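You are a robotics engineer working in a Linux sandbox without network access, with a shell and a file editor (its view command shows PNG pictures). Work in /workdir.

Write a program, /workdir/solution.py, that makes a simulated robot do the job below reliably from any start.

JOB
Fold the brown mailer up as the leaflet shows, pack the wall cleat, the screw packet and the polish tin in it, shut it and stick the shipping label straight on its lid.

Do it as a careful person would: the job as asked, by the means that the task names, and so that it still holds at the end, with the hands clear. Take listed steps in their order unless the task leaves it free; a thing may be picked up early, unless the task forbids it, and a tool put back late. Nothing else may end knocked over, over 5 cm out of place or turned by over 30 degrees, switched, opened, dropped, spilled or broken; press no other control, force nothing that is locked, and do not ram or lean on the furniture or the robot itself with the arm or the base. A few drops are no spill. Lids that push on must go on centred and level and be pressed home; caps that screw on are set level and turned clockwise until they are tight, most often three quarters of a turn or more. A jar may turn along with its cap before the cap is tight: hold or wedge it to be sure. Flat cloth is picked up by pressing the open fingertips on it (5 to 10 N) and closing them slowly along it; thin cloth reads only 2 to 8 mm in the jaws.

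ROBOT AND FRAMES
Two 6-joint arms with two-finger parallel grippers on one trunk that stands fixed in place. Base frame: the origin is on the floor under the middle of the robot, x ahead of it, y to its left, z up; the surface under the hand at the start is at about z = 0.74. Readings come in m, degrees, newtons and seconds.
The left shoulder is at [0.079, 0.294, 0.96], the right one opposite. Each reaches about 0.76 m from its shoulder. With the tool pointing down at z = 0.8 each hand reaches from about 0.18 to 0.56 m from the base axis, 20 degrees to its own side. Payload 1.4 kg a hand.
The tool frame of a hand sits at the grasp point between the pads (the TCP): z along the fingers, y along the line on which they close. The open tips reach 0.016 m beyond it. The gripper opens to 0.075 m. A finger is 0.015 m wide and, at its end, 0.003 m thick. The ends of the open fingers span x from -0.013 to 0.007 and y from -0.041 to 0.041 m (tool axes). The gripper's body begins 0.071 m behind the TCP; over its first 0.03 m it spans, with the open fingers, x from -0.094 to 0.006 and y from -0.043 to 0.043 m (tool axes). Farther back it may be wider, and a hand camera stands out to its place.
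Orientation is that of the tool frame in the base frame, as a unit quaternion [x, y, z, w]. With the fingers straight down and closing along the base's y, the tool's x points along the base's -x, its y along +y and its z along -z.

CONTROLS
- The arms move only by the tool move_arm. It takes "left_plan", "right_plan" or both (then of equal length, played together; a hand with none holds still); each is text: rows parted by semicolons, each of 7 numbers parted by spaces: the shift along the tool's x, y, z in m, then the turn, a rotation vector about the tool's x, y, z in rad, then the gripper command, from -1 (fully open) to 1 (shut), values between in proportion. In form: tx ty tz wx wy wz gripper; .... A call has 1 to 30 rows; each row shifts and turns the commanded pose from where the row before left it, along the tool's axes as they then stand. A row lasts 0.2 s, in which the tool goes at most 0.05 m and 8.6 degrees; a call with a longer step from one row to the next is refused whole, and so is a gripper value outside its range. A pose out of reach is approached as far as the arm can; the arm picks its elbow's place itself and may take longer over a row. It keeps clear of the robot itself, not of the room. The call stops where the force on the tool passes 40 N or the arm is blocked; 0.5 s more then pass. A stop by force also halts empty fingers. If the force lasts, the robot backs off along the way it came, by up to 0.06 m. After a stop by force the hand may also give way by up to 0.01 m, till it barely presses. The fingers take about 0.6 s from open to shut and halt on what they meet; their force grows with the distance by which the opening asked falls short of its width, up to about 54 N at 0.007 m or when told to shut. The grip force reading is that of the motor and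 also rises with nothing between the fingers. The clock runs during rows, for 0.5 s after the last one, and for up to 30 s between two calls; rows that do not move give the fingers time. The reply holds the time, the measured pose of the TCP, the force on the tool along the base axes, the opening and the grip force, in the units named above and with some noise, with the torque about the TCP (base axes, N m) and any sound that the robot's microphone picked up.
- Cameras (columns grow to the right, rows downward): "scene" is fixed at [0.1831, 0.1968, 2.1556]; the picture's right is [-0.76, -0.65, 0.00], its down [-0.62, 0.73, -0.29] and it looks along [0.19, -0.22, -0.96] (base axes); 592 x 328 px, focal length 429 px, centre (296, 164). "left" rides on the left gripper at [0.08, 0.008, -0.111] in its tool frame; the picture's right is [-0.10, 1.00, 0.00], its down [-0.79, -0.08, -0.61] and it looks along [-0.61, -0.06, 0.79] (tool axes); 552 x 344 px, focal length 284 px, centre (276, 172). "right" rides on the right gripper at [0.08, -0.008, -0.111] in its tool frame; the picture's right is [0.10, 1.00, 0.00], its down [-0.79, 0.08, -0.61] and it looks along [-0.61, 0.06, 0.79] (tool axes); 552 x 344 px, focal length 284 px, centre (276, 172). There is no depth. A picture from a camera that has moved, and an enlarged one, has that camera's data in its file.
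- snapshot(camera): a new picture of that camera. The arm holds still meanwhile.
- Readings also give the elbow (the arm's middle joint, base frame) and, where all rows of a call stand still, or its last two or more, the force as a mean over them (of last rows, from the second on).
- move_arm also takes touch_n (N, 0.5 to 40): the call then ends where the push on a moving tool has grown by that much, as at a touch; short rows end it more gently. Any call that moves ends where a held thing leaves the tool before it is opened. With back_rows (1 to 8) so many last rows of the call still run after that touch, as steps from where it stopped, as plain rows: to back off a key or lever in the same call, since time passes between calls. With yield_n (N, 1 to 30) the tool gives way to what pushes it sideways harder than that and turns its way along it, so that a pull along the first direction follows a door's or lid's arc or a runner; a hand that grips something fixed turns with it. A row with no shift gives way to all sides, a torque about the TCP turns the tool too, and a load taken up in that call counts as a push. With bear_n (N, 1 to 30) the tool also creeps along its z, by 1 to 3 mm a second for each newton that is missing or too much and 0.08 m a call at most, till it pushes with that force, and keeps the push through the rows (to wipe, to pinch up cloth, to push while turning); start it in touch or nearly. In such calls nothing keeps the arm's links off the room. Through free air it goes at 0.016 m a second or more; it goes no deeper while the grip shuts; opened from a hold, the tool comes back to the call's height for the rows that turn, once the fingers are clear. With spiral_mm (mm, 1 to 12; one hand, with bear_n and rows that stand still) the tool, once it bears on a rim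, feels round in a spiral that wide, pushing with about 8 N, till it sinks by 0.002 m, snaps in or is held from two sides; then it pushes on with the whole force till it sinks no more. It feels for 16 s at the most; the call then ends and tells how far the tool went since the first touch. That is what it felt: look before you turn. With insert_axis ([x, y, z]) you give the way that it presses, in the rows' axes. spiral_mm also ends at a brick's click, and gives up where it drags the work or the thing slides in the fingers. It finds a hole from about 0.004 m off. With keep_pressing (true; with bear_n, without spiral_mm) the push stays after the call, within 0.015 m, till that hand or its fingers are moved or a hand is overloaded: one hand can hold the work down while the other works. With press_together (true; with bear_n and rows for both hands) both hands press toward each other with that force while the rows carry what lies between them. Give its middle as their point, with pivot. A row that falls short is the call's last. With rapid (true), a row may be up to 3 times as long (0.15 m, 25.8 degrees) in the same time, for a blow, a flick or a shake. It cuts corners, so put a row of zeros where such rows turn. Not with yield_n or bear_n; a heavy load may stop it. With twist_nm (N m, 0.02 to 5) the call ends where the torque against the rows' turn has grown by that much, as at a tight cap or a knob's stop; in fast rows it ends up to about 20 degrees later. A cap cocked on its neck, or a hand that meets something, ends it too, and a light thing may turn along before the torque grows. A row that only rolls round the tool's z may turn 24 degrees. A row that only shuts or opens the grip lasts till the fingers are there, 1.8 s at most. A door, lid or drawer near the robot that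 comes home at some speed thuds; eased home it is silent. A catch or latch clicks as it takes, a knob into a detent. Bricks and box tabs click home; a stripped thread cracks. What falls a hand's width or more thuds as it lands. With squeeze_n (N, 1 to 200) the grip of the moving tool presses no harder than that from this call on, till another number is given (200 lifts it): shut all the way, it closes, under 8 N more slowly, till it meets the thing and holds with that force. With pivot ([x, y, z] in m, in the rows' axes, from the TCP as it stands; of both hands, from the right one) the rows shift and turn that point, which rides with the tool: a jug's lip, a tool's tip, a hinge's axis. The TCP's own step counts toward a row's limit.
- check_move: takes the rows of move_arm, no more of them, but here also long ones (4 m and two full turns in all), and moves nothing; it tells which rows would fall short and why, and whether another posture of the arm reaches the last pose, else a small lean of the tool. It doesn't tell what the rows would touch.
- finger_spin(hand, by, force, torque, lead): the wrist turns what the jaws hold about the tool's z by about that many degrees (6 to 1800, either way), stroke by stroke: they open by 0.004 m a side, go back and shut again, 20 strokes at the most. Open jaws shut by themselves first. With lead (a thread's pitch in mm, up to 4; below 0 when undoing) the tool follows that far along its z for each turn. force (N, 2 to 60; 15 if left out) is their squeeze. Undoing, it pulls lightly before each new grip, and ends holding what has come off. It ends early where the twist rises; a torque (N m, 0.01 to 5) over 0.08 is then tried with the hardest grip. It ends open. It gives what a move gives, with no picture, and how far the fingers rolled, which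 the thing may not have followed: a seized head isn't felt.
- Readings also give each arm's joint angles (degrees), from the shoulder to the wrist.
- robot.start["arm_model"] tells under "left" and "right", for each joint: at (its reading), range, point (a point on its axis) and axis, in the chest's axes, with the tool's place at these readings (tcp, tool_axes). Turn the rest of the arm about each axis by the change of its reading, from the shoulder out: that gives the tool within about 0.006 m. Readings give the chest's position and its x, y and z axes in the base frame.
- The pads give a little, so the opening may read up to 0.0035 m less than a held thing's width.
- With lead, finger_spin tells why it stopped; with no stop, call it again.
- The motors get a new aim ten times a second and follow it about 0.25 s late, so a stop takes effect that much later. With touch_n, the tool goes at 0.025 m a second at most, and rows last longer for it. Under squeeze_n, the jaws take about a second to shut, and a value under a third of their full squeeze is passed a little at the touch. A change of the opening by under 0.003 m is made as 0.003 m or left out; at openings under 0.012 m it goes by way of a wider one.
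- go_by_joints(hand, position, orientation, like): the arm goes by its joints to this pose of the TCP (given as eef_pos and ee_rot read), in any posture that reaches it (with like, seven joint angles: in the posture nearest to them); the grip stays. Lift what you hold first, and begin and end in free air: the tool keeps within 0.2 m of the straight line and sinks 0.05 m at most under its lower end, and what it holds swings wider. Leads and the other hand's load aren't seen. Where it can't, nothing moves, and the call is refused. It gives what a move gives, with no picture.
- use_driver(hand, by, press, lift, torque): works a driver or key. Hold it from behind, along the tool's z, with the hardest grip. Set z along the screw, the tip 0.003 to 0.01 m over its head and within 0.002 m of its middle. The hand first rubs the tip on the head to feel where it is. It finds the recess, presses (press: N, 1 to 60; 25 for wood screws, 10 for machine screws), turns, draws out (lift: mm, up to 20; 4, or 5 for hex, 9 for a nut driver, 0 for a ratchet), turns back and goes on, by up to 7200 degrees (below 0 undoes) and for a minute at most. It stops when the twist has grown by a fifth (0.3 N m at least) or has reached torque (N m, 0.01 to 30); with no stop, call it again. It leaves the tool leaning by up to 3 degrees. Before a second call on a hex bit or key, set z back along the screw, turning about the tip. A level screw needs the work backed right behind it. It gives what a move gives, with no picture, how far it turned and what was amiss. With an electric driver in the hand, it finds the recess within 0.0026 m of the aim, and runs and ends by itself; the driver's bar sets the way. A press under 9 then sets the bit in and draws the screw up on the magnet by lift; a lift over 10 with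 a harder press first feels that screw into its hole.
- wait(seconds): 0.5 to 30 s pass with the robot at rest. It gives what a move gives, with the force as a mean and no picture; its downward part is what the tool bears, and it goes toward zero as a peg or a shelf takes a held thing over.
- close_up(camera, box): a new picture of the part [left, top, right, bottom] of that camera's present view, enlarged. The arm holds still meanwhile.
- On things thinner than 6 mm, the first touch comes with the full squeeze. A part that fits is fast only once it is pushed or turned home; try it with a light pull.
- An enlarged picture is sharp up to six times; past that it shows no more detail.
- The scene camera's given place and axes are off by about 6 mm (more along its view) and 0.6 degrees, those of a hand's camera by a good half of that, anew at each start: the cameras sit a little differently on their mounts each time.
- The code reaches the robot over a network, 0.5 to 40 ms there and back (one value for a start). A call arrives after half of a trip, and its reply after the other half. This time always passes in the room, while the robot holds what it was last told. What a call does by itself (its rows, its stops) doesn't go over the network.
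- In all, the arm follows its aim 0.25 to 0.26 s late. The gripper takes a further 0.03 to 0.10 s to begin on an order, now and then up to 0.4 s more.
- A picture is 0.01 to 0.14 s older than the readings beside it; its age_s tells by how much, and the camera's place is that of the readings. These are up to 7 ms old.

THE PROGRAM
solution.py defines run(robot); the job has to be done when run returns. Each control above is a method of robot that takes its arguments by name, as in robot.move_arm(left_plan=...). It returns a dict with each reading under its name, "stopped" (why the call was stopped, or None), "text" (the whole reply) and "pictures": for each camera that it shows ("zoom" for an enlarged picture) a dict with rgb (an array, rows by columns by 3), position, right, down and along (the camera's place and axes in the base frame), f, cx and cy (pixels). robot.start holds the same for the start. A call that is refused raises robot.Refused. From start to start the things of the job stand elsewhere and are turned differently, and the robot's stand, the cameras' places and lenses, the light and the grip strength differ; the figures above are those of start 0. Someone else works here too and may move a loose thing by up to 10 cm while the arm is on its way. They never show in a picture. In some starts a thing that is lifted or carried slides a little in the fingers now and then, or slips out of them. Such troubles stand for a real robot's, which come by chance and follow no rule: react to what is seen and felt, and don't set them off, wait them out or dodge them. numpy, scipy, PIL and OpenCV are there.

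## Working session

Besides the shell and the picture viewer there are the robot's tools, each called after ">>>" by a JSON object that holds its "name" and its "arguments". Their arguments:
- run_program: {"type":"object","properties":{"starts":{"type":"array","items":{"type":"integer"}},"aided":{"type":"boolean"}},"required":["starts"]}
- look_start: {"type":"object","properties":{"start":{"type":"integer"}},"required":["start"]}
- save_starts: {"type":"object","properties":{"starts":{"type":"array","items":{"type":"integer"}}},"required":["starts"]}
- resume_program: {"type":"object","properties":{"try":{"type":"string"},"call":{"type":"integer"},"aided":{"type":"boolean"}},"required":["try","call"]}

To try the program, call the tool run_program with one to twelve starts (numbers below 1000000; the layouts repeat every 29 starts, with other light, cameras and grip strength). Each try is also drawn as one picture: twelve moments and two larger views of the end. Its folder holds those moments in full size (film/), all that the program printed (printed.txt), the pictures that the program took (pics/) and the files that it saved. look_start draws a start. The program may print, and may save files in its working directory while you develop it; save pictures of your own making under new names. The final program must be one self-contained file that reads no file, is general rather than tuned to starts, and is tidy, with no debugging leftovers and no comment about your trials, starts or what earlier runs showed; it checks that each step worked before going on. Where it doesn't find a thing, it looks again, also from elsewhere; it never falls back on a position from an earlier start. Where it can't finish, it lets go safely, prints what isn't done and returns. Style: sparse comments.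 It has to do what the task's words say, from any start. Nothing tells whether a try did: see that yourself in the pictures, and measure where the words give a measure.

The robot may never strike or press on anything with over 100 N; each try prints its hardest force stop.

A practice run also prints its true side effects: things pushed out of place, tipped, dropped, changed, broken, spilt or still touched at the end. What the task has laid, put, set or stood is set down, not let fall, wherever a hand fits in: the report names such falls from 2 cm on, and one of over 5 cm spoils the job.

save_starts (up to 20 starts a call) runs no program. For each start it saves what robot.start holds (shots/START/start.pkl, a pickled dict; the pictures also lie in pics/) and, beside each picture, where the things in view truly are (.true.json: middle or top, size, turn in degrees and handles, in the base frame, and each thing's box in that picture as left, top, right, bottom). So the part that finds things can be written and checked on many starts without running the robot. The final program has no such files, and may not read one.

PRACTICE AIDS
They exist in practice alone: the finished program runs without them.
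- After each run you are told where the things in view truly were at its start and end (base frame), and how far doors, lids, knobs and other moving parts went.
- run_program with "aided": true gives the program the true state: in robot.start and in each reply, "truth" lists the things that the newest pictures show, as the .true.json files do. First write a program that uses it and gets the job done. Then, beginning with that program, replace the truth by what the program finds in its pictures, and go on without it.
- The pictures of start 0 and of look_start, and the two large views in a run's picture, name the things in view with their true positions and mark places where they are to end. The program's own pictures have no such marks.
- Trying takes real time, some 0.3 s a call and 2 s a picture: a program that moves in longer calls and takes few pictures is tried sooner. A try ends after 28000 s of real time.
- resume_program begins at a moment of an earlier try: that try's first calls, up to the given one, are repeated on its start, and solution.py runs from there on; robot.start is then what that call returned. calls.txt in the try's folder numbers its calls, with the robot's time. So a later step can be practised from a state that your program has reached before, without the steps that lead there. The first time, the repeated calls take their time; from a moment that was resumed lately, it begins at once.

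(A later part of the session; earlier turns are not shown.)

```bash
cd /workdir && cat src/j_label.py src/f_plan.py
```

```text
# ---------------------------------------------------------------- labelling

LABEL_SPOT = pose(None, vec(20, 0, 69.5) * MM)
FOLD = -16.7  # where the label's free end bends (mm from its middle)


class Pinch:
    """How the right hand holds the label's near end: its roll and sideways lean, and how deep the jaws take it (mm)."""

    def __init__(self, roll, lean):
        self.roll, self.lean, self.depth = roll, lean, 15

    def at(self, frame, slope, y, z, off=0):
        """The pose with the fingers sloping down toward a label's far end, their tips off mm above a place."""
        R = frame[:3, :3] @ turn(EX, 90 - slope) @ turn(EY, self.lean) @ turn(EZ, self.roll) @ axes(-EZ, -EY)
        place = vec(np.clip(0.8 * self.lean, -28, 28), y + off * sind(slope), z + off * cosd(slope))
        return tool(R, apply(frame, place * MM))

    def lifting(self, label, slope):
        """Poses and jaw widths with which the lower finger lifts the label's free end until the jaws hold it."""
        wide = min((self.depth * sind(slope) + 10) / cosd(slope) + 2, 74)
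        shallow = min(self.depth, (wide * cosd(slope) - 10) / sind(slope))  # keeps the upper finger off the feeder

        def jaws(share, jaw, off, back=0):
            angle, depth = slope * share, np.interp(share, (0.35, 0.8), (shallow, self.depth))
            y, z = vec(FOLD - back, 0) + (50 + FOLD) * vec(-cosd(angle), sind(angle)) + depth * vec(cosd(slope), -sind(slope))
            return self.at(label, slope, y, z, off * cosd(slope) + jaw / 2), jaw * MM

        return ([jaws(0, wide, 0, 8 + shallow * cosd(slope)), jaws(0, wide, 0)]
                + [jaws(share, np.interp(share, (0.4, 1), (wide, 12)), 3) for share in np.linspace(0.125, 1, 8)]
                + [jaws(1, jaw, 2.4) for jaw in (8, 4, 0)])

    def bowed(self, frame, slope, share):
        """The pose that holds the label with its far end down, from flat (0) to just touching (1)."""
        low, free = vec(50 - FOLD, 0) + (50 + FOLD - self.depth) * vec(cosd(slope), sind(slope)), 100 - self.depth
        angle = np.interp(share, (0, 1), (np.degrees(np.arctan2(low[1], low[0])) + 2, hanging(slope)))
        reach = np.interp(share, (0, 0.5, 1), (norm(low), 0.3 * norm(low) + 0.7 * free, free))
        return self.at(frame, slope, 50 - reach * cosd(angle), reach * sind(angle))

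    def leaving(self, frame, slope):
        return [self.at(frame, slope, y, z) for y, z in ((-42, 13), (-56, 10), (-70, 14), (-80, 45))]


def hanging(slope):
    return slope + 8 * cosd(slope)


def thumb(rig, frame, right):
    """The roomiest pose in which the left hand holds the laid label down beside the right hand, and its room."""
    options = [tool(leaning(yaw, lean), apply(frame, vec(x, 28, 0) * MM), CORNER)
               for yaw in range(-120, 1, 20) for lean in (25, 40) for x in (0, -20, 20)]
    rooms = [min(rig.ease('left', T, None, 0), apart(rig, T, right) - 10, 30) for T in options]
    return options[int(np.argmax(rooms))], max(rooms)


def plan_label(rig, label, box, tried):
    """Chooses the pinch, the slopes to take and to lay the label at, its frame on the lid and the box's place."""
    def room(T, jaw, spare=0):
        return rig.ease('right', T, None, jaw, spare)

    takes = []
    for roll, lean, slope in itertools.product((90, -90), (0, 20, -20, -30, -40, -60), (35, 45, 55, 65, 70, 75)):
        pinch = Pinch(roll, lean)
        least = min(*[room(T, jaw, 12) for T, jaw in pinch.lifting(label, slope)[::3]],
                    room(shifted(pinch.bowed(label, slope, 1), EZ * 0.05), 0))
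        if least > 9:
            takes.append((abs(slope - 42) + abs(lean) / 2 + 3 * max(20 - least, 0) + 12 * tried.count((roll, lean, slope)), pinch, slope))
    places = [(0, box)] + [(25 + abs(yaw + 90) / 4 + 100 * abs(y), on_table(x, box[1, 3] + y, yaw))
                           for x in (0.38, 0.43) for y in (0, -0.05) for yaw in (-90, -70, -50, -110)]
    lays = [(cost + abs(slope - 45) + flip / 4, slope, LABEL_SPOT @ pose(turn(EZ, flip)), place)
            for cost, place in places for slope in (45, 55, 65, 75) for flip in (0, 180)]
    for (_, pinch, take), (_, lay, spot, place) in sorted(itertools.product(takes, lays), key=lambda p: p[0][0] + p[1][0]):
        frame = place @ spot
        low = pinch.bowed(frame, lay, 0)
        poses = [low, shifted(pinch.bowed(frame, lay, 1), EZ * 0.05)] + pinch.leaving(frame, lay)
        if all(room(T, 0.008) > 20 for T in poses) and thumb(rig, frame, low)[1] > 15:
            return pinch, take, lay, spot, place
    raise Trouble('the right hand cannot reach the label')


def take_label(rig, label, pinch, slope):
    """Peels the label off its feeder."""
    path = pinch.lifting(label, slope)
    first, jaw = path[0]
    travel(rig, 'right', shifted(first, EZ * 0.04 - first[:3, 2] * 0.04), None, jaw)
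    extra = settle(rig, 'right', shifted(first, EZ * 0.015), jaw, 3 * MM)
    extra = settle(rig, 'right', first, jaw, 1.5 * MM, extra)
    dbg_label(rig, 'ready', label)
    path = [(shifted(T, extra), jaw) for T, jaw in path]
    rig.go('right', *path[1:6], step=0.003, rest=2)
    rig.go('right', *path[6:10], step=0.003, rest=2)
    try:
        rig.go('right', *path[10:], step=0.003, rest=2)
    except Trouble:
        rig.go('right', (rig.goal('right'), 0), rest=3)
    dbg_label(rig, 'pinched', label)
    rig.go('right', *[shifted(pinch.bowed(label, slope, share), extra) for share in (0.25, 0.5, 0.75, 1)], step=0.004, rest=1)
    rig.go('right', shifted(rig.goal('right'), EZ * 0.05), step=0.015)


def aim_label(rig, pinch, slope, frame):
    """Holds the label over a frame and sees how it sits in the jaws: the frame to steer by, or None where it does not show."""
    nominal = pinch.bowed(frame, slope, 1)
    travel(rig, 'right', shifted(nominal, EZ * 0.05))
    settle(rig, 'right', shifted(nominal, EZ * 0.02), 0, MM)
    hangs = tool(frame[:3, :3] @ turn(EX, -hanging(slope)), apply(frame, EY * 0.05), EY * 0.05)
    guess = rig.where('right') @ inv(nominal) @ hangs
    for look in (lambda: rig.zoom(apply(guess, flat(rectangle(LABEL))), 0.04), lambda: rig.look('left')):
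        view, sd = look(), vec(0.008, 0.012, 0.0001, 0.03, 0.002, 0.06)
        label, share = max((fit_label([view], guess @ pose(None, -EY * deeper), sd, (10, 6, 4, 2, 1.5)) for deeper in (0, 0.012)),
                           key=lambda fit: fit[1])
        slid = gap(guess, label)
        dbg_note('in hand', round(share, 2), slid[:3] * 1000, np.degrees(slid[3:]))
        if share > 0.55:
            pinch.depth = np.clip(pinch.depth - slid[1] / MM, 8, 32)
            return frame @ inv(nudge(slid * (1, 0, 0, 0, 0, 1)))
    return None


def lay_label(rig, pinch, slope, frame, aim):
    """Rolls the held label on to the lid from its far edge, holds it down and slides the fingers out."""
    travel(rig, 'right', shifted(pinch.bowed(aim, slope, 1), EZ * 0.025))
    extra = settle(rig, 'right', shifted(pinch.bowed(aim, slope, 1), EZ * 0.012), 0, MM)
    rig.go('right', *[shifted(pinch.bowed(aim, slope, share), extra) for share in np.linspace(1, 0, 7)], step=0.004, rest=1)
    dbg_label(rig, 'laid', frame)
    T, _ = thumb(rig, frame, rig.where('right'))
    travel(rig, 'left', shifted(T, EZ * 0.02 - T[:3, 2] * 0.04), None, 0)
    rig.go('left', shifted(T, EZ * 0.012), step=0.015)
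    rig.go('left', rig.arm['left'].pushing(T, -EZ * 6), step=0.005, rest=3)
    dbg_note('thumb', apply(inv(frame), apply(rig.where('left'), TIP)) * 1000, rig.force('left'))
    rig.go('right', (rig.goal('right'), 0.008), rest=3)
    rig.go('right', *[shifted(T, extra) for T in pinch.leaving(aim, slope)], step=0.004, rest=1)
    dbg_label(rig, 'left', frame)
    rig.go('left', shifted(T, EZ * 0.03), step=0.01)
    travel(rig, 'right', parked('right'), None, JAW)


def press_lid(rig, mailer, points):
    """Presses on the shut lid at some points about the label's middle (mm)."""
    spots = [tool(leaning(-50, 20), apply(mailer.place @ LABEL_SPOT, vec(x, y, 0) * MM), CORNER) for x, y in points]
    travel(rig, 'left', shifted(spots[0], EZ * 0.04), None, 0)
    for T in spots:
        above = shifted(T, EZ * 0.012)
        rig.go('left', above, rig.arm['left'].pushing(T, -EZ * 7), step=0.008, rest=2)
        dbg_note('press', tipat(rig, mailer, 'left'), rig.force('left'))
        rig.go('left', above, step=0.01)
    rig.go('left', shifted(rig.goal('left'), EZ * 0.04))
    travel(rig, 'left', parked('left'), None, JAW)


# ---------------------------------------------------------------- laying out the work

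PIVOT = vec(0, 60, 0) * MM  # the flat blank turns about this point in the least room
CARRY_LEANS = (0, 10, 20, 30)
LEANS = {'wall cleat': (8, 16, 24), 'screw packet': (0, 8, 16, 24), 'polish tin': (12, 18)}


class Ground:
    """A map of how far each place on the table is from some outlines."""

    STEP, LOW = 3 * MM, vec(0, -0.8)

    def __init__(self, outlines):
        free = np.ones((500, 340), np.uint8)
        for outline in outlines:
            cv2.fillPoly(free, [np.round((outline[:, :2] - self.LOW) / self.STEP).astype(np.int32)], 0)
        self.map = (cv2.distanceTransform(free, cv2.DIST_L2, 5) - cv2.distanceTransform(1 - free, cv2.DIST_L2, 5)) * self.STEP

    def room(self, points):
        """The least distance of a set of points, or of each of several sets."""
        cells = (points[..., :2] - self.LOW) / self.STEP
        return map_coordinates(self.map, [cells[..., 1], cells[..., 0]], order=1, mode='nearest').min(-1, initial=1)


def footprint(name, place):
    corners = apply(place, item_outline(name))
    return np.concatenate([np.linspace(a, b, 1 + int(norm(b - a) / 0.012), endpoint=False)
                           for a, b in zip(corners, np.roll(corners, -1, 0))])


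def others(bench, name):
    return [footprint(other, place) for other, place in bench.items.items() if other != name]


def lying(mailer):
    return [corners for corners in mailer.corners().values() if corners[:, 2].min() < TABLE + THICK]


class Stations:
    """Where the mailer lies for each stage of the job."""

    def __init__(self, bench):
        feeder = apply(bench.label, flat(np.vstack([FEEDER, rectangle(LABEL)])))[:, 1].max()
        x = max(0.378, bench.front + 0.05)
        y = min(max(0, feeder + 0.275), bench.left - 0.355)
        self.flat = on_table(min(0.352, bench.back - 0.345), y, -90)
        self.folding = on_table(x, y, -90)
        self.last_wall = on_table(x, max(y + 0.06, feeder + 0.375), -90)
        self.packing = on_table(x - 0.005, max(y - 0.04, feeder + 0.2, -0.11), -70)
        self.shutting = on_table(0.378, max(0, feeder + 0.28), -90)


def blank_route(bench, start, goal):
    """Places along which the flat blank gets to its goal with the most room."""
    a, b = apply(start, PIVOT), apply(goal, PIVOT)
    shortest = wrap(heading(goal) - heading(start))
    best = (-np.inf, None)
    for angle, x, y, early in itertools.product({shortest, shortest - 360 * np.sign(shortest)}, (0, 0.03, 0.06),
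                                                (0, -0.02, 0.02), (0, 0.5, 1)):
        if abs(angle) > 250:
            continue
        via = b + vec(x, y, 0)
        first = np.sign(angle) * min(abs(angle), 50) * early
        stages = [(a, 0), (via, first), (via, angle), (b, angle)]
        route = [start]
        for (p, u), (q, v) in zip(stages, stages[1:]):
            count = int(np.ceil(max(norm(q - p) / 0.02, abs(v - u) / 6)))
            route += [tool(turn(EZ, u + t * (v - u)) @ start[:3, :3], p + t * (q - p), PIVOT)
                      for t in np.linspace(0, 1, count + 1)[1:]]
        rims = [apply(place, RIM[::3]) for place in route[1:] or route]
        room = min(min(bench.clearance(rim, 0), rim[:, 0].min() - 0.11, bench.left + 0.01 - rim[:, 1].max()) for rim in rims)
        score = 10 * min(room, 0.02) - 0.5 * np.vstack(rims)[:, 1].max() - 0.001 * len(route)
        if score > best[0]:
            best = (score, route)
    return best[1]


def grasp_room(rig, name, T, mailer, ground):
    """How much room the left hand has to come down round an item (mm)."""
    jaw = ITEMS[name][0] * MM + 0.02
    points = rig.arm['left'].spheres(T, jaw)[0]
    crowd = 20 + (ground.room(points[points[:, 2] < TABLE + THICK + 4 * MM]) - 4 * MM) / MM
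    return min(rig.ease('left', T, mailer, jaw), rig.ease('left', shifted(T, EZ * 0.07), mailer), 4 * crowd - 60)


def best_grasp(rig, name, place, mailer, leans):
    """The roomiest pose in which the left hand takes an item, with its lean; or None."""
    ground = Ground(others(rig.bench, name) + lying(mailer))
    yaws = range(-105, 106, 15) if name == 'polish tin' else (heading(place) + 90, heading(place) - 90)
    options = [(tool(leaning(yaw, lean), place[:3, 3]), lean) for yaw in yaws for lean in leans]
    rooms = [min(grasp_room(rig, name, T, mailer, ground), 60) - 0.2 * lean for T, lean in options]
    return options[int(np.argmax(rooms))] if max(rooms) > 12 else None


def drag_path(rig, name, place, mailer):
    """The shortest way along which an item can slide to where the hand can take it: shifts, or None."""
    bench, step, half = rig.bench, 0.01, 30
    shifts = grid((-half * step,) * 2, ((half + 0.5) * step,) * 2, step, 0)
    feet = footprint(name, place) + shifts[:, :, None]
    room = np.min([Ground(others(bench, name) + lying(mailer)).room(feet), bench.left - feet[..., 1].max(-1),
                   feet[..., 0].min(-1) - bench.front], 0)
    least = min(room[half, half] - 2 * MM, 0.01)
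    queue, seen = [(0, [(half, half)])], set()
    while queue:
        cost, cells = heapq.heappop(queue)
        here = cells[-1]
        if here in seen:
            continue
        seen.add(here)
        shift = shifts[here]
        if norm(shift) > 0.03 and room[here] > 0.015 and here[0] % 2 == here[1] % 2 == 0 and all(
                best_grasp(rig, name, shifted(place, shift - unit(shift) * lag), mailer, CARRY_LEANS) for lag in (-0.005, 0.01)):
            return [shifts[cell] for cell in cells[:0:-2]][::-1]
        for move in itertools.product((-1, 0, 1), repeat=2):
            cell = (here[0] + move[0], here[1] + move[1])
            if cell not in seen and 0 <= min(cell) and max(cell) <= 2 * half and room[cell] > least:
                heapq.heappush(queue, (cost + norm(move) * (1 + 200 * max(0.025 - room[cell], 0)), cells + [cell]))
    return None


class Staging:
    """Chooses how to get the items out of the blank's way, to places from where they can be packed."""

    def __init__(self, rig, mailer, box, route=(), stations=()):
        self.rig, self.mailer, self.box = rig, mailer, box
        self.swept, self.work = (Ground([corners for place in places for corners in lying(Mailer(place))])
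                                 for places in (route, stations))

    def room(self, foot):
        return min(self.swept.room(foot) - 0.012, self.work.room(foot) - 0.026)

    def suits(self, name, place):
        return self.room(footprint(name, place)) > 0 and best_grasp(self.rig, name, place, self.box, LEANS[name])

    def spot(self, name, lean, before=np.inf):
        """The foremost free place along the table's left edge, or None."""
        bench = self.rig.bench
        ground, spots = Ground(others(bench, name) + lying(self.mailer)), []
        for x, y, yaw in itertools.product(np.arange(bench.front + 0.03, min(before, 0.62), 0.01),
                                           bench.left - np.arange(0.033, 0.3, 0.01), (0, -30, 30, -60)):
            place = on_table(x, y, yaw + 90)
            foot = footprint(name, place)
            room = min(self.room(foot) - 0.005, ground.room(foot) - 0.014, bench.left - 0.005 - foot[:, 1].max(),
                       foot[:, 0].min() - bench.front - 0.003)
            if room > 0:
                spots.append((x - 0.5 * y + abs(yaw) / 1500 - 2 * min(room, 0.008), yaw, place))
        for _, yaw, place in sorted(spots, key=lambda spot: spot[0]):
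            if (grasp_room(self.rig, name, tool(leaning(yaw, lean), place[:3, 3]), self.mailer, ground) > 20
                    and self.suits(name, place)):
                return place
        return None

    def next_move(self):
        """An item with its grasp and the place to carry it to, or with no grasp and the shifts to drag it by."""
        rig, items = self.rig, self.rig.bench.items
        names = sorted(items, key=lambda name: items[name][0, 3])
        amiss = [name for name in names if not self.suits(name, items[name])]
        grasps = {name: best_grasp(rig, name, items[name], self.mailer, CARRY_LEANS) for name in names}
        for name in sorted(names, key=lambda name: (name not in amiss, bool(grasps[name]))) * bool(amiss):
            if grasps[name]:
                goal = self.spot(name, grasps[name][1], np.inf if name in amiss else items[name][0, 3] - 0.025)
            else:
                goal = drag_path(rig, name, items[name], self.mailer)
            if goal is not None:
                return name, grasps[name], goal
        return None
```

```bash
cd /workdir && cat src/c_mailer.py src/d_vision.py src/d_wares.py
```

```text
# ---------------------------------------------------------------- the mailer's shape

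CARD = 3 * MM


def both_sides(half):
    return half + [(-x, y) for x, y in half[::-1]]


def blank_panels():
    """name: (parent, hinge point, hinge axis, outline). x runs to the right, y to the lid; mm."""
    panels = {
        'floor': (None, (0, 0), (1, 0), both_sides([(103.3, -65.6), (103.3, 65.6)])),
        'front': ('floor', (0, -65.6), (-1, 0), both_sides([(100.4, -134.3), (100.4, -65.6)])),
        'back': ('floor', (0, 65.6), (1, 0), both_sides([(100.4, 65.6), (100.4, 134.5)])),
        'lid': ('back', (0, 134.5), (1, 0), both_sides([(92.4, 134.5), (92.4, 262.4)])),
        'tuck': ('lid', (0, 262.4), (1, 0), both_sides(
            [(87.5, 262.4), (87.5, 303), (85.8, 311.5), (81, 318.8), (74, 323.7), (65.5, 325.4)])),
    }
    ear = [(100.4, 69), (157.5, 69), (161.5, 73), (161.5, 117), (137, 130.4), (100.4, 132.7)]
    sided = {
        'outer': ('floor', 103.3, [(103.3, -66.8), (172.4, -66.8), (172.4, 66.8), (103.3, 66.8)]),
        'top': ('outer', 172.4, [(172.4, -62.6), (179.1, -62.4), (179.1, 62.4), (172.4, 62.6)]),
        'inner': ('top', 179.1, [(179.1, -62.4), (246.4, -60), (246.4, -48), (249.4, -46), (249.4, -24),
                                 (246.4, -22), (246.4, 22), (249.4, 24), (249.4, 46), (246.4, 48),
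                                 (246.4, 60), (179.1, 62.4)]),
        'back ear': ('back', 100.4, ear),
        'front ear': ('front', 100.4, [(x, -y) for x, y in ear[::-1]]),
        'wing': ('lid', 92.4, [(92.4, 138), (103, 139.8), (112, 143.5), (121, 149.8), (130, 158.5), (138, 168.5),
                               (145, 179.5), (152, 191.5), (152, 234.8), (92.4, 255.5)]),
    }
    for name, (parent, x, outline) in sided.items():
        for hand in HANDS:
            s = -SIDE[hand]
            panels[f'{hand} {name}'] = (f'{hand} {parent}' if parent in sided else parent, (s * x, 0), (0, -s),
                                        [(s * u, v) for u, v in outline][::s])
    return {name: (parent, vec(*point, 1.5) * MM, vec(*axis, 0), np.array(outline, float) * MM)
            for name, (parent, point, axis, outline) in panels.items()}


PANELS = blank_panels()
NAMES = list(PANELS)
FORMED = {'front': 88, 'back': 89} | {f'{hand} {part}': angle for hand in HANDS for part, angle in (
    ('front ear', 90), ('back ear', 90), ('outer', 90), ('top', 80), ('inner', 100))}


def inside(outline, points):
    """Which of the 2-D points lie within a polygon."""
    a, b = outline, np.roll(outline, -1, 0)
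    x, y = points[..., 0, None], points[..., 1, None]
    spans = (a[:, 1] > y) != (b[:, 1] > y)
    cross = a[:, 0] + (y - a[:, 1]) * (b[:, 0] - a[:, 0]) / (b[:, 1] - a[:, 1] + 1e-12)
    return (spans & (x < cross)).sum(-1) % 2 == 1


def distance_to(outline, points):
    """How far 2-D points lie outside a polygon."""
    a, d = outline, np.roll(outline, -1, 0) - outline
    t = np.clip(((points[:, None] - a) * d).sum(-1) / (d * d).sum(-1), 0, 1)
    return np.linalg.norm(points[:, None] - a - t[..., None] * d, axis=-1).min(1) * ~inside(outline, points)


def rim_samples(step=4 * MM):
    """Points on the cut edges: panel index, place and outward normal in the flat blank."""
    index, places, normals = [], [], []
    for k, name in enumerate(NAMES):
        outline = PANELS[name][3]
        for a, b in zip(outline, np.roll(outline, -1, 0)):
            if norm(b - a) < 5 * MM:
                continue
            count, along = max(1, int(norm(b - a) / step)), unit(b - a)
            for t in (np.arange(count) + 0.5) / count:
                index.append(k)
                places.append(np.r_[a + t * (b - a), CARD / 2])
                normals.append((along[1], -along[0], 0))
    return np.array(index), np.array(places), np.array(normals)


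RIM_PANEL, RIM, RIM_OUT = rim_samples()


class Mailer:
    """Where the mailer's floor lies and how far each panel is folded (degrees)."""

    def __init__(self, place, angles=None):
        self.place = place
        self.angles = dict.fromkeys(NAMES, 0.0) | (angles or {})

    def folded(self, angles):
        return Mailer(self.place, self.angles | angles)

    def frames(self):
        frames = {}
        for name, (parent, point, axis, _) in PANELS.items():
            frames[name] = frames[parent] @ about(point, axis, self.angles[name]) if parent else self.place
        return frames

    def corners(self):
        return {name: apply(frame, flat(PANELS[name][3], CARD / 2)) for name, frame in self.frames().items()}

    def at(self, x, y, z=0.0, panel='floor'):
        frame = self.place if panel == 'floor' else self.frames()[panel]
        return apply(frame, vec(x, y, z) * MM)

    def way(self, x, y, z=0.0):
        return self.place[:3, :3] @ vec(x, y, z)

    def clearance(self, centres, radii):
        """The least room between spheres and the panels that stand up."""
        least = np.inf
        for name, frame in self.frames().items():
            if frame[2, 2] < 0.95:
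                p = apply(inv(frame), centres)
                least = min(least, (np.hypot(distance_to(PANELS[name][3], p[:, :2]), p[:, 2] - CARD / 2) - radii).min())
        return least - CARD / 2

    def hidden(self, eye, points, frames, but=None):
        """Which points have card between them and the eye."""
        covered = np.zeros(len(points), bool)
        for k, name in enumerate(NAMES):
            back = inv(frames[name])
            e, p = apply(back, eye), apply(back, points)
            t = (CARD / 2 - e[2]) / (p[:, 2] - e[2] + 1e-12)
            before = (t > 0) & ((1 - t) * np.linalg.norm(p - e, axis=1) > 2 * MM)
            if but is not None:
                before &= but != k
            covered[before] |= inside(PANELS[name][3], (e + t[:, None] * (p - e))[before, :2])
        return covered


# ---------------------------------------------------------------- seeing

MAT = vec(77, 90, 81)  # the colour to which the table's green mat is balanced


def greenness(rgb):
    return 1 - (rgb[..., 0] + rgb[..., 2] + 4) / (2 * rgb[..., 1] + 4)


def balance(rgb):
    """Channel gains that take out a camera's colour cast, or None where it sees too little of the mat."""
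    smooth = cv2.GaussianBlur(rgb.astype(np.float32), (0, 0), 2)
    mat = smooth[(greenness(smooth) > 0.08) & (smooth[..., 1] > 0.5 * np.median(smooth[..., 1]))]
    return MAT / np.median(mat, 0) if len(mat) > 4000 else None


class View:
    """A picture with its camera's pose T (columns: right, down, along)."""

    def __init__(self, picture, gain=None):
        self.rgb = picture['rgb'].astype(np.float32) * np.float32(1 if gain is None else gain)
        self.f, self.centre = picture['f'], vec(picture['cx'], picture['cy'])
        u, _, vt = np.linalg.svd(np.c_[picture['right'], picture['down'], picture['along']])
        self.given = pose(u @ vt, picture['position'])
        self.T = self.given
        self.size = vec(*self.rgb.shape[1::-1])
        smooth = cv2.GaussianBlur(self.rgb, (0, 0), 0.7)
        self.light = smooth.mean(2)
        self.warm = (smooth[..., 0] - smooth[..., 1]) / (self.light + 10)
        self.yellow = (smooth[..., 1] - smooth[..., 2]) / (self.light + 10)
        self.green = greenness(cv2.GaussianBlur(self.rgb, (0, 0), 1.2))

    def project(self, points, T=None):
        d = apply(inv(self.T if T is None else T), points)
        return self.centre + self.f * d[..., :2] / np.maximum(d[..., 2:], 1e-3)

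    def rays(self, pixels):
        d = (np.asarray(pixels, float) - self.centre) / self.f
        return np.concatenate([d, np.ones(d.shape[:-1] + (1,))], -1) @ self.T[:3, :3].T

    def on_level(self, pixels, z):
        d = self.rays(pixels)
        return self.T[:3, 3] + d * ((z - self.T[2, 3]) / d[..., 2:])

    def sample(self, image, pixels, outside=np.nan):
        return map_coordinates(image, [pixels[..., 1] - 0.5, pixels[..., 0] - 0.5], order=1, cval=outside)


def grid(low, high, step, z):
    x, y = np.meshgrid(np.arange(low[0], high[0], step), np.arange(low[1], high[1], step))
    return np.stack([x, y, np.full_like(x, z)], -1)


def stencil(outlines, yaw, step, half):
    shape = np.zeros((2 * half + 1,) * 2, np.uint8)
    for outline in outlines:
        corners = outline @ turn(EZ, yaw)[:2, :2].T / step + half
        cv2.fillPoly(shape, [np.round(corners * 16).astype(np.int32)], 1, shift=4)
    return shape.astype(np.float32)


def card_evidence(view, points):
    """1 where the picture shows card at these points, -1 where it shows the mat."""
    pixels = view.project(points)
    warm, yellow = view.sample(view.warm, pixels, 0), view.sample(view.yellow, pixels, 0)
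    return np.float32((warm > 0.08) & (warm < 0.32) & (yellow > 0.1)) - (warm < -0.08)


def shadows(view, mailer):
    """What each panel covers of the table for this camera, from the mailer's middle."""
    return {name: (view.on_level(view.project(corners), TABLE) - mailer.place[:3, 3])[:, :2]
            for name, corners in mailer.corners().items()}


def find_mailer(view, mailer, turns):
    """Best match of the mailer's shape, turned by one of these angles, to the card in view; and its score."""
    step, low, half = 4 * MM, vec(-0.3, -0.95), 100
    evidence = card_evidence(view, grid(low, (1.2, 0.85), step, TABLE))
    best = (None, -np.inf)
    for angle in turns:
        place = mailer.place @ pose(turn(EZ, angle))
        shape = stencil(shadows(view, Mailer(place, mailer.angles)).values(), 0, step, half)
        ring = cv2.dilate(shape, np.ones((9, 9), np.uint8)) - shape
        _, score, _, spot = cv2.minMaxLoc(cv2.matchTemplate(evidence, shape - ring, cv2.TM_CCORR))
        score /= shape.sum() + ring.sum()
        if score > best[1]:
            best = (Mailer(on_table(*(low + (vec(*spot) + half) * step), heading(place)), mailer.angles), score)
    return best


def fold_angle(view, mailer, name, angles):
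    """The angle of a panel that best explains where card is seen; of equally good ones, the nearest to the expected."""
    step, half = 2 * MM, 200
    evidence = card_evidence(view, grid((-half * step,) * 2, ((half + 0.5) * step,) * 2, step, 0) + mailer.place[:3, 3])
    evidence -= 0.4 * (evidence == 0)
    return max(angles, key=lambda angle: (stencil(shadows(view, mailer.folded({name: angle})).values(), 0, step, half)
                                          * evidence).sum() - 1.5 * abs(angle - mailer.angles[name]))


def rim_in_view(view, mailer, T):
    """The edge points that stand out against the background, and their outward normals."""
    frames = mailer.frames()
    stack = np.array([frames[name] for name in NAMES])[RIM_PANEL]
    points = np.einsum('nij,nj->ni', stack[:, :3, :3], RIM) + stack[:, :3, 3]
    out, up = np.einsum('nij,nj->ni', stack[:, :3, :3], RIM_OUT), stack[:, :3, 2]
    sight = T[:3, 3] - points
    lean = -np.sign((sight * out).sum(1) * (sight * up).sum(1))
    return points + up * (lean * CARD / 2)[:, None], out, up, frames


def edge_offsets(view, pixels, normals, span):
    """Along each normal, how far off the step from card colour to another lies, and its height."""
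    s = np.arange(-span - 2, span + 2.01, 0.5)
    line = pixels[:, None] + s[:, None] * normals[:, None]
    warm = view.sample(view.warm, line)
    lit = view.sample(view.light, line, 0) > 0.4 * np.percentile(view.light, 75)
    drop = np.nan_to_num(warm[:, :-4] - warm[:, 4:]) * (lit[:, :-4] & lit[:, 4:] & (warm[:, :-4] < 0.5))
    k, rows = np.clip(drop.argmax(1), 2, drop.shape[1] - 3), np.arange(len(pixels))
    near = np.stack([drop[rows, k + j] for j in range(-2, 3)], 1).clip(0) ** 2
    return s[2:-2][k] + 0.5 * (near @ np.arange(-2, 3)) / (near.sum(1) + 1e-9), drop[rows, k]


def fit_flat(views, mailer, spans, sd=(0.01, 0.05)):
    """Fits one camera's pose to the blank's outline: pose, its information matrix, points that fit."""
    T = start = views[0].T
    prior = np.diag(np.repeat(sd, 3) ** -2.0)
    flat = ~np.any([inside(panel[3], (RIM + 5 * MM * RIM_OUT)[:, :2]) for panel in PANELS.values()], 0)
    for span in spans:
        points, out, up, _ = rim_in_view(views[0], mailer, T)
        found = []
        for view in views:
            pixels = view.project(points, T)
            along = view.project(points + np.cross(up, out) * MM, T) - pixels
            normals = along[:, ::-1] * (1, -1) / (np.linalg.norm(along, axis=1)[:, None] + 1e-9)
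            normals *= np.sign(((view.project(points + out * MM, T) - pixels) * normals).sum(1))[:, None]
            offset, height = edge_offsets(view, pixels, normals, span)
            ok = flat & (height > 0.1)
            found.append((view, points[ok], normals[ok], ((pixels * normals).sum(1) + offset)[ok]))

        def misfit(T):
            return np.concatenate([(v.project(p, T) * n).sum(1) - aim for v, p, n, aim in found])

        for _ in range(4):
            r = misfit(T)
            J = np.stack([(misfit(T @ nudge(d)) - r) / 1e-5 for d in np.eye(6) * 1e-5], 1)
            w = 1 / (1 + (r / (0.15 * span)) ** 2) / (0.3 * span) ** 2
            info = J.T @ (J * w[:, None])
            T = T @ nudge(-np.linalg.solve(info + prior, J.T @ (w * r) + prior @ gap(start, T)))
    return T, info, int((np.abs(r) < 1).sum())


def fingertips(views):
    """Where a hand's camera sees the two open fingers' points, which stay dark in all of its views."""
    view, spots = views[0], []
    steady = np.percentile([view.light for view in views], 65, axis=0)
    for side in (-1, 1):
        point = vec(5, side * 38.3, 16) * MM
        pixel, behind = view.project(apply(view.hand, [point, point - EZ * 5 * MM + EY * side * MM]))
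        scale = view.f / 284
        patch = pixel + grid((-32 * scale,) * 2, (32 * scale,) * 2, 0.25 * scale, 0)[..., :2]
        light = view.sample(steady, patch, 255)
        dark = light < np.percentile(light, (2, 60)).mean()
        _, parts, stats, _ = cv2.connectedComponentsWithStats(np.uint8(dark))
        finger = patch[parts == 1 + stats[1:, cv2.CC_STAT_AREA].argmax()]
        depth = finger @ unit(pixel - behind)
        spots.append(finger[depth > depth.max() - 1.5 * scale].mean(0))
    return (np.array(spots) - view.centre) / view.f


def rim_points(mailer):
    frames = mailer.frames()
    stack = np.array([frames[name] for name in NAMES])[RIM_PANEL]
    return np.einsum('nij,nj->ni', stack[:, :3, :3], RIM) + stack[:, :3, 3]


def refit(views, mailer, free=(), spans=(20, 12, 6, 3, 2), sd=(0.01, 0.05, 15)):
    """Fits the mailer's place and the free panels' angles to its outline; also the share of it that fits."""
    spread = np.r_[sd[0], sd[0], sd[1], [sd[2]] * len(free)]

    def varied(x):
        return Mailer(mailer.place @ nudge(vec(x[0], x[1], 0, 0, 0, x[2])),
                      mailer.angles | {name: mailer.angles[name] + d for name, d in zip(free, x[3:])})

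    x = np.zeros(len(spread))
    for span in spans:
        guess, found, expected = varied(x), [], 0
        for view in views:
            points, out, up, frames = rim_in_view(view, guess, view.T)
            pixels = view.project(points)
            along = view.project(points + np.cross(up, out) * MM) - pixels
            normals = along[:, ::-1] * (1, -1) / (np.linalg.norm(along, axis=1)[:, None] + 1e-9)
            normals *= np.sign(((view.project(points + out * MM) - pixels) * normals).sum(1))[:, None]
            offset, height = edge_offsets(view, pixels, normals, span)
            eye = view.T[:3, 3]
            behind = view.on_level(pixels + normals * 4, TABLE - 5 * MM)
            ok = ~guess.hidden(eye, behind, frames)
            expected += ok.sum()
            ok &= height > 0.1
            found.append((view, ok, (points - rim_points(guess))[ok], normals[ok],
                          ((pixels * normals).sum(1) + offset)[ok]))

        def misfit(x):
            rim = rim_points(varied(x))
            return np.concatenate([(v.project(rim[ok] + d) * n).sum(1) - aim for v, ok, d, n, aim in found])

        for _ in range(3):
            r = misfit(x)
            J = np.stack([(misfit(x + d) - r) / 1e-3 for d in np.diag(spread) * 1e-3], 1)
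            w = 1 / (1 + (r / (0.15 * span)) ** 2) / (0.3 * span) ** 2
            x = x - spread * np.linalg.solve(J.T @ (J * w[:, None]) + np.eye(len(x)), J.T @ (w * r) + x / spread)
    return varied(x), (np.abs(r) < 1.2).sum() / (expected + 1)


ITEMS = {'wall cleat': (44, 130), 'screw packet': (48, 70), 'polish tin': (52, 52)}
THICK = 16 * MM


def item_outline(name):
    """Corners of an item's foot; x runs across its narrow side."""
    a, b = vec(*ITEMS[name]) * MM / 2
    if a == b:
        return np.array([(a * cosd(t), a * sind(t), 0) for t in range(0, 360, 15)])
    return vec((a, b, 0), (-a, b, 0), (-a, -b, 0), (a, -b, 0))


def item_mask(view, name):
    warm, yellow = view.warm, view.yellow
    mask = {'wall cleat': (warm > 0.27) & (yellow > 0.3 * warm) & (yellow < 0.85 * warm),
            'screw packet': yellow < -0.18,
            'polish tin': (warm > 0.35) & (yellow < 0.25 * warm)}[name].astype(np.uint8)
    kernel = np.ones((3, 3), np.uint8)
    return cv2.morphologyEx(cv2.morphologyEx(mask, cv2.MORPH_CLOSE, kernel), cv2.MORPH_OPEN, kernel)


def hull(points):
    return cv2.convexHull(np.float32(points))[:, 0]


def find_item(view, name, bench):
    """The pose of an item that lies flat on the table and how well its shape fits (0 to 1), or None."""
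    foot = item_outline(name)
    corners = np.vstack([foot, foot + EZ * THICK])
    area = cv2.contourArea(np.float32(foot[:, :2]))
    best = (None, 0)
    for contour in cv2.findContours(item_mask(view, name), cv2.RETR_EXTERNAL, cv2.CHAIN_APPROX_NONE)[0]:
        pixels = hull(contour[:, 0] + 0.5)
        if len(pixels) < 4 or view.rays(pixels)[:, 2].max() > -0.1:
            continue
        ground = np.float32(view.on_level(pixels, TABLE + THICK / 2)[:, :2])
        if not 0.6 < cv2.contourArea(ground) / area < 2.2:
            continue
        centre, (w, h), yaw = cv2.minAreaRect(ground)
        rim = np.concatenate([np.linspace(a, b, 1 + int(norm(b - a) / 2), endpoint=False)
                              for a, b in zip(pixels, np.roll(pixels, -1, 0))])

        def placed(x):
            return pose(turn(EZ, x[2]), (x[0] * MM, x[1] * MM, TABLE))

        def misfit(x):
            shape = hull(view.project(apply(placed(x), corners)))
            return [cv2.pointPolygonTest(shape, (float(u), float(v)), True) - 0.5 for u, v in rim]

        x = vec(centre[0] / MM, centre[1] / MM, yaw + 90 * (w > h))
        x += least_squares(lambda d: misfit(x + d - 100), np.full(3, 100.0), diff_step=1e-3, loss='soft_l1').x - 100
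        shape = hull(view.project(apply(placed(x), corners)))
        common = cv2.intersectConvexConvex(shape, pixels)[0]
        overlap = common / (cv2.contourArea(shape) + cv2.contourArea(pixels) - common)
        if overlap > best[1] and bench.holds(placed(x)):
            best = (placed(x), overlap)
    return best
```

```bash
cd /workdir && ls runs | tail -15 && cat tools/show.sh && for s in 0 1 6 9 12 17 23 25 28; do echo == $s; awk '/^CK 4/{f=1} /^CK 5/{f=0} f' runs/087_start$s/log.txt | grep -E 'seen|shut|drag|HEARD|Looking|250' | cut -c1-170 | head -14; done
```

```text
086_start4
086_start6
086_start9
087_start0
087_start1
087_start12
087_start14
087_start17
087_start20
087_start23
087_start25
087_start28
087_start4
087_start6
087_start9
#!/bin/bash
# show.sh run [grep pattern]
grep -v '^ *File\|^    \|\^^\|sight \|^Traceback' runs/$1*/log.txt | grep -E "${2:-.}" | cut -c1-${3:-210}
== 0
[220] seen [390.5  -1.7] -88.0 0.82 back=85 | (392 1 -88 0) back=85 front=84 Lbe=89 Rbe=88 Rfe=90
[229]   250 l [94.7 -6.4 26.7] [-0.1 -1.1  0.5] w22.4 
[230]   shut l [98.5 -8.2 28.2] [ 0.2 -0.2  0.8] w8.4 
  [232] HEARD heard: click, click
[232]   drag l [99.2 -6.1 17.5] [-3.3  0.7 12.3] w9.5 
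[240] seen [387.5  55.5] -90.3 0.34 | (388 59 -91 0) back=86 front=88 Lbe=90 Lfe=90 Linner=99 Louter=90 Ltop=81 Rfe=90
[249]   250 r [91.8 -3.5 31.2] [-0.8  3.   7.5] w21.7 
[250]   shut r [96.4 -2.  33.3] [-2.1 -0.8  2.2] w8.7 
  [252] HEARD heard: click, click
[252]   drag r [97.  -0.4 25. ] [-4.7 -0.2 17.6] w9.1 
[262] seen [374.5 -45.1] -71.4 0.63 lid=-0 | (374 -43 -72 0) front=89 Louter=90 Ltop=80 Rbe=90 Rfe=90 Rinner=99 Router=90 Rtop=81
== 1
[214] seen [389.4  -2.9] -85.0 0.70 back=85 | (390 -3 -85 0) back=86 front=83 Lbe=89 Rbe=91 Rfe=92
[223]   250 l [92.4 -4.7 31.5] [-1.6  0.4  4.7] w21.7 
[224]   shut l [93.4 -5.9 30.7] [-5.   4.7 11.9] w16.3 
[226]   shut l [100.1  -6.6  30.2] [-0.8  0.9 -0.1] w8.4 
  [228] HEARD heard: click, click
[228]   drag l [101.2  -3.9  17.3] [-3.4  1.4 16.8] w9.3 
[236] seen [385.   62.8] -89.5 0.19 | (384 64 -89 1) back=86 front=87 Lbe=90 Lfe=90 Linner=100 Louter=90 Ltop=80 Rfe=92
[245]   250 r [87.1 -4.8 29.7] [-0.6  1.   1.4] w22.2 
[246]   shut r [94.3 -5.1 30. ] [-1.6 -0.2  2.5] w8.6 
  [248] HEARD heard: click, click
[248]   drag r [94.6 -3.1 19.8] [-6.7 -1.7 15.8] w9.3 
[259] seen [371.1 -36. ] -71.0 0.51 lid=-0 | (371 -37 -71 0) front=89 Ltop=79 Rbe=90 Rfe=90 Rinner=98 Router=90 Rtop=81
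== 6
[483] seen [382.9 -20.5] -86.3 0.71 back=86 | (383 -19 -86 0) back=86 front=85 Lbe=91 Rbe=90 Rfe=90
[492]   250 l [91.8 -8.9 28.7] [-3.6 -1.  15.1] w23.6 
[493]   shut l [91.2 -9.7 29.3] [-5.   5.6  9.7] w18.2 
[495]   shut l [ 95.4 -10.6  30.7] [-1.9  1.9 -1.2] w8.4 
  [497] HEARD heard: click, click
[497]   drag l [97.6 -7.4 17. ] [-3.6  1.3 17.5] w9.5 
[505] seen [386.8  32.1] -88.9 0.27 | (385 34 -88 0) back=87 front=86 Lbe=90 Lfe=90 Linner=100 Louter=90 Ltop=80 Rfe=90
[514]   250 r [93.6 -8.2 28.2] [-3.6  2.8 13.4] w23.6 
[515]   shut r [92.8 -7.2 29.3] [-1.8 -2.5  5.9] w17.3 
[517]   shut r [99.  -7.4 31.1] [-0.9 -0.   0.1] w8.4 
  [519] HEARD heard: click, click
[519]   drag r [99.6 -4.  17.9] [-4.5  0.1 15.5] w9.3 
[528] seen [370.3 -52. ] -70.4 0.48 lid=0 | (370 -51 -70 0) front=89 Louter=90 Ltop=80 Rinner=98 Router=90 Rtop=82
== 9
[201] seen [387.    1.4] -85.3 0.63 back=87 | (385 3 -85 0) back=87 front=86 Lbe=89 Rbe=90 Rfe=91
[210]   250 l [93.4 -6.9 28. ] [-4.  -2.8 14.3] w22.8 
[211]   shut l [92.7 -7.8 29.1] [-3.8  5.3  5.6] w18.7 
[213]   shut l [100.3  -9.   31.8] [-2.   1.  -0.5] w8.5 
  [215] HEARD heard: click, click
[215]   drag l [100.9  -5.3  16.4] [-4.3  1.6 15.4] w9.5 
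[223] seen [387.9  59.3] -90.7 0.29 | (384 60 -90 0) back=87 front=88 Lbe=90 Lfe=90 Linner=98 Louter=90 Ltop=82 Rfe=91
[232]   250 r [92.3 -8.6 27.2] [-4.8  1.9 17.5] w23.5 
[233]   shut r [90.7 -7.2 28.2] [-4.5 -4.9  9. ] w17.3 
[235]   shut r [96.5 -6.6 29.7] [-0.5 -0.2  0.7] w8.5 
  [237] HEARD heard: click, click
[237]   drag r [97.3 -3.5 16.6] [-4.2 -0.8 15.5] w9.5 
[246] seen [375.3 -27.6] -69.9 0.53 lid=-0 | (373 -26 -70 0) Lbe=90 Louter=90 Ltop=82 Rfe=90 Rinner=98 Router=90 Rtop=82
== 12
[188] seen [393.8  -0.6] -82.0 0.75 back=86 | (393 -1 -82 0) back=86 front=84 Lbe=89 Rbe=92 Rfe=89
[197]   250 l [93.5 -7.2 27.1] [-2.8 -0.4 10.9] w23.1 
[198]   shut l [97.9 -7.8 28.4] [-1.8  1.6  4.9] w8.5 
  [200] HEARD heard: click, click
[200]   drag l [99.3 -4.6 17.4] [-4.4  1.1 17.9] w9.4 
[208] seen [390.7  54.3] -89.9 0.23 | (388 51 -90 2) back=87 front=88 Lbe=90 Lfe=90 Linner=99 Louter=90 Ltop=81 Rfe=88
[217]   250 r [90.2 -7.4 27.3] [-3.5  3.5 10.7] w23.8 
[218]   shut r [95.7 -6.1 27.9] [-2.8 -1.5  6.1] w8.5 
  [220] HEARD heard: click, click
[220]   drag r [96.  -3.9 18.2] [-4.5 -1.  17. ] w9.2 
[229] seen [372.4 -34.6] -70.8 0.66 lid=-0 | (371 -35 -71 0) Louter=90 Ltop=81 Rbe=90 Rfe=90 Rinner=99 Router=90 Rtop=80
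== 17
[276] seen [ 390.3 -101.4] -84.6 0.63 back=85 | (390 -100 -84 0) back=85 front=84 Lbe=86 Rbe=90 Rfe=95
[285]   250 l [95.3 -8.8 25.4] [ 0.3 -2.5  1.7] w22.3 
[286]   shut l [100.4 -10.   26.4] [ 0.1 -0.1 -0.2] w8.5 
[288]   drag l [101.4  -9.3  21.1] [-6.9  3.6 20.9] w9.2 
[290]   shut l [104.9 -11.7  26.9] [ 0.5  0.1 -6.2] w8.5 
[292]   drag l [101.6 -10.5  15.9] [-3.   3.7  7.1] w9.0 
[294]   shut l [104.7 -11.1  31.8] [-0.1  0.7 -6.2] w8.5 
[296]   drag l [102.6  -9.5  18.6] [-1.3  0.6 13.7] w9.0 
Looking again, as the tabs of the left wall do not click home
[304] seen [ 386.9 -102.5] -83.0 0.57 back=42 | (388 -101 -83 0) back=42 front=84 Linner=64 Ltop=40 Rbe=91 Rfe=94
[309] seen [ 393.4 -101.7] -83.0 0.46 back=89 | (393 -101 -83 0) back=89 front=84 Lbe=90 Rbe=90 Rfe=94
[318]   250 l [103.9 -11.   23.8] [ 1.1 -1.1  0.8] w21.9 
[319]   shut l [100.2 -10.5  26.3] [-1.1  1.9  0. ] w2.1 
Looking again, as the left wall has not rolled over
== 23
[383] seen [395.1   5.5] -89.0 0.74 back=84 | (395 5 -89 0) back=83 front=85 Lbe=90 Rbe=89 Rfe=90
[392]   250 l [95.4 -4.7 26.5] [-0.7 -1.6  4.1] w22.5 
[393]   shut l [99.1 -6.  27.2] [-2.8  1.8  0.1] w8.4 
[395]   drag l [100.6  -3.7  17.1] [-4.9  0.9 18.1] w9.3 
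[397]   shut l [103.3  -5.6  28.2] [ 1.1 -0.9 -5.4] w8.7 
[399]   drag l [103.8  -4.4  16.1] [-5.   2.1 17.4] w9.3 
[401]   shut l [102.6  -4.4  32.7] [ 2.  -1.3 -3.9] w8.7 
[403]   drag l [103.5  -2.   17.3] [-4.2  2.  18.1] w9.3 
Looking again, as the tabs of the left wall do not click home
[411] seen [397.5   8. ] -89.5 0.71 back=84 | (397 8 -90 0) Lfe=90 Linner=102 Louter=90 Ltop=77 Rfe=90
Looking again, as the right hand has not got the back ear
[420] seen [449.9  21.8] -105.7 0.27 back=48 | (385 59 -105 84) front=85 Lfe=90 Linner=102 Louter=90 Ltop=77 Rfe=90
Looking again, as the right hand has not got the back ear
[429] seen [453.9  35.8] -105.3 0.26 back=53 | (385 59 -105 84) front=85 Lfe=90 Linner=102 Louter=90 Ltop=77 Rfe=90
== 25
[232] seen [378.3  -2.4] -89.8 0.77 back=85 | (377 -3 -90 0) back=85 front=85 Lbe=90 Rbe=89 Rfe=90
[241]   250 l [94.4 -6.8 31.1] [-2.7  2.3  6.7] w19.3 
[242]   shut l [99.1 -6.8 30.2] [-2.6  0.7 14.4] w8.5 
  [244] HEARD heard: click, click
[244]   drag l [99.  -3.5 16.3] [-4.1  0.5 16. ] w9.5 
[252] seen [388.   52.4] -90.5 0.39 | (387 52 -90 1) back=86 front=88 Lbe=90 Lfe=90 Linner=99 Louter=90 Ltop=81 Rfe=89
[261]   250 r [90.4 -8.5 29.9] [-2.8 -3.   4.7] w19.8 
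[262]   shut r [90.7 -9.  29.7] [-2.5 -2.7  9.5] w16.3 
[264]   shut r [97.6 -8.  30.1] [-0.5  0.8 -0.1] w8.5 
  [266] HEARD heard: click, click
[266]   drag r [97.9 -5.1 17.3] [-3.6 -0.9 14.3] w9.5 
[277] seen [373.4 -36.3] -71.2 0.76 lid=-0 | (372 -37 -71 0) front=89 Louter=90 Ltop=81 Rbe=90 Rinner=98 Router=90 Rtop=82
== 28
[202] seen [396.6  19.3] -87.4 0.69 back=85 | (396 19 -87 0) back=86 front=84 Lbe=90 Rbe=89 Rfe=90
[211]   250 l [93.3 -6.2 31.1] [-2.6  1.6  4.6] w19.2 
[212]   shut l [94.2 -6.8 30.3] [-5.8  5.5 11.7] w14.6 
[214]   shut l [98.8 -9.1 30.1] [-1.6  1.2 -0. ] w8.4 
  [216] HEARD heard: click, click
[216]   drag l [99.8 -5.9 16.8] [-4.3  1.2 17.7] w9.3 
[224] seen [388. 119.] -89.6 0.41 | (386 118 -89 0) back=86 front=88 Lbe=90 Lfe=90 Linner=99 Louter=90 Ltop=81 Rfe=90
[233]   250 r [94.7 -3.7 33.8] [-4.   2.8 13. ] w21.4 
[234]   shut r [92.1 -3.1 34.2] [-3.6 -5.1  7.5] w18.3 
[236]   shut r [92.1 -3.6 37.2] [-3.1 -5.7  2.3] w15.5 
[238]   shut r [93.8 -3.7 38.8] [-1.6 -3.5  0.7] w12.4 
Looking again, as the tabs of the right wall do not click home
[249] seen [387.4 120.8] -90.2 0.34 | (385 120 -90 0) front=88 Lbe=90 Lfe=90 Linner=98 Louter=90 Ltop=81
[256] seen [384.8 117.3] -90.3 0.29 | (382 118 -90 1) back=88 front=88 Lbe=90 Lfe=90 Linner=99 Louter=90 Ltop=81 Rinner=107
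```

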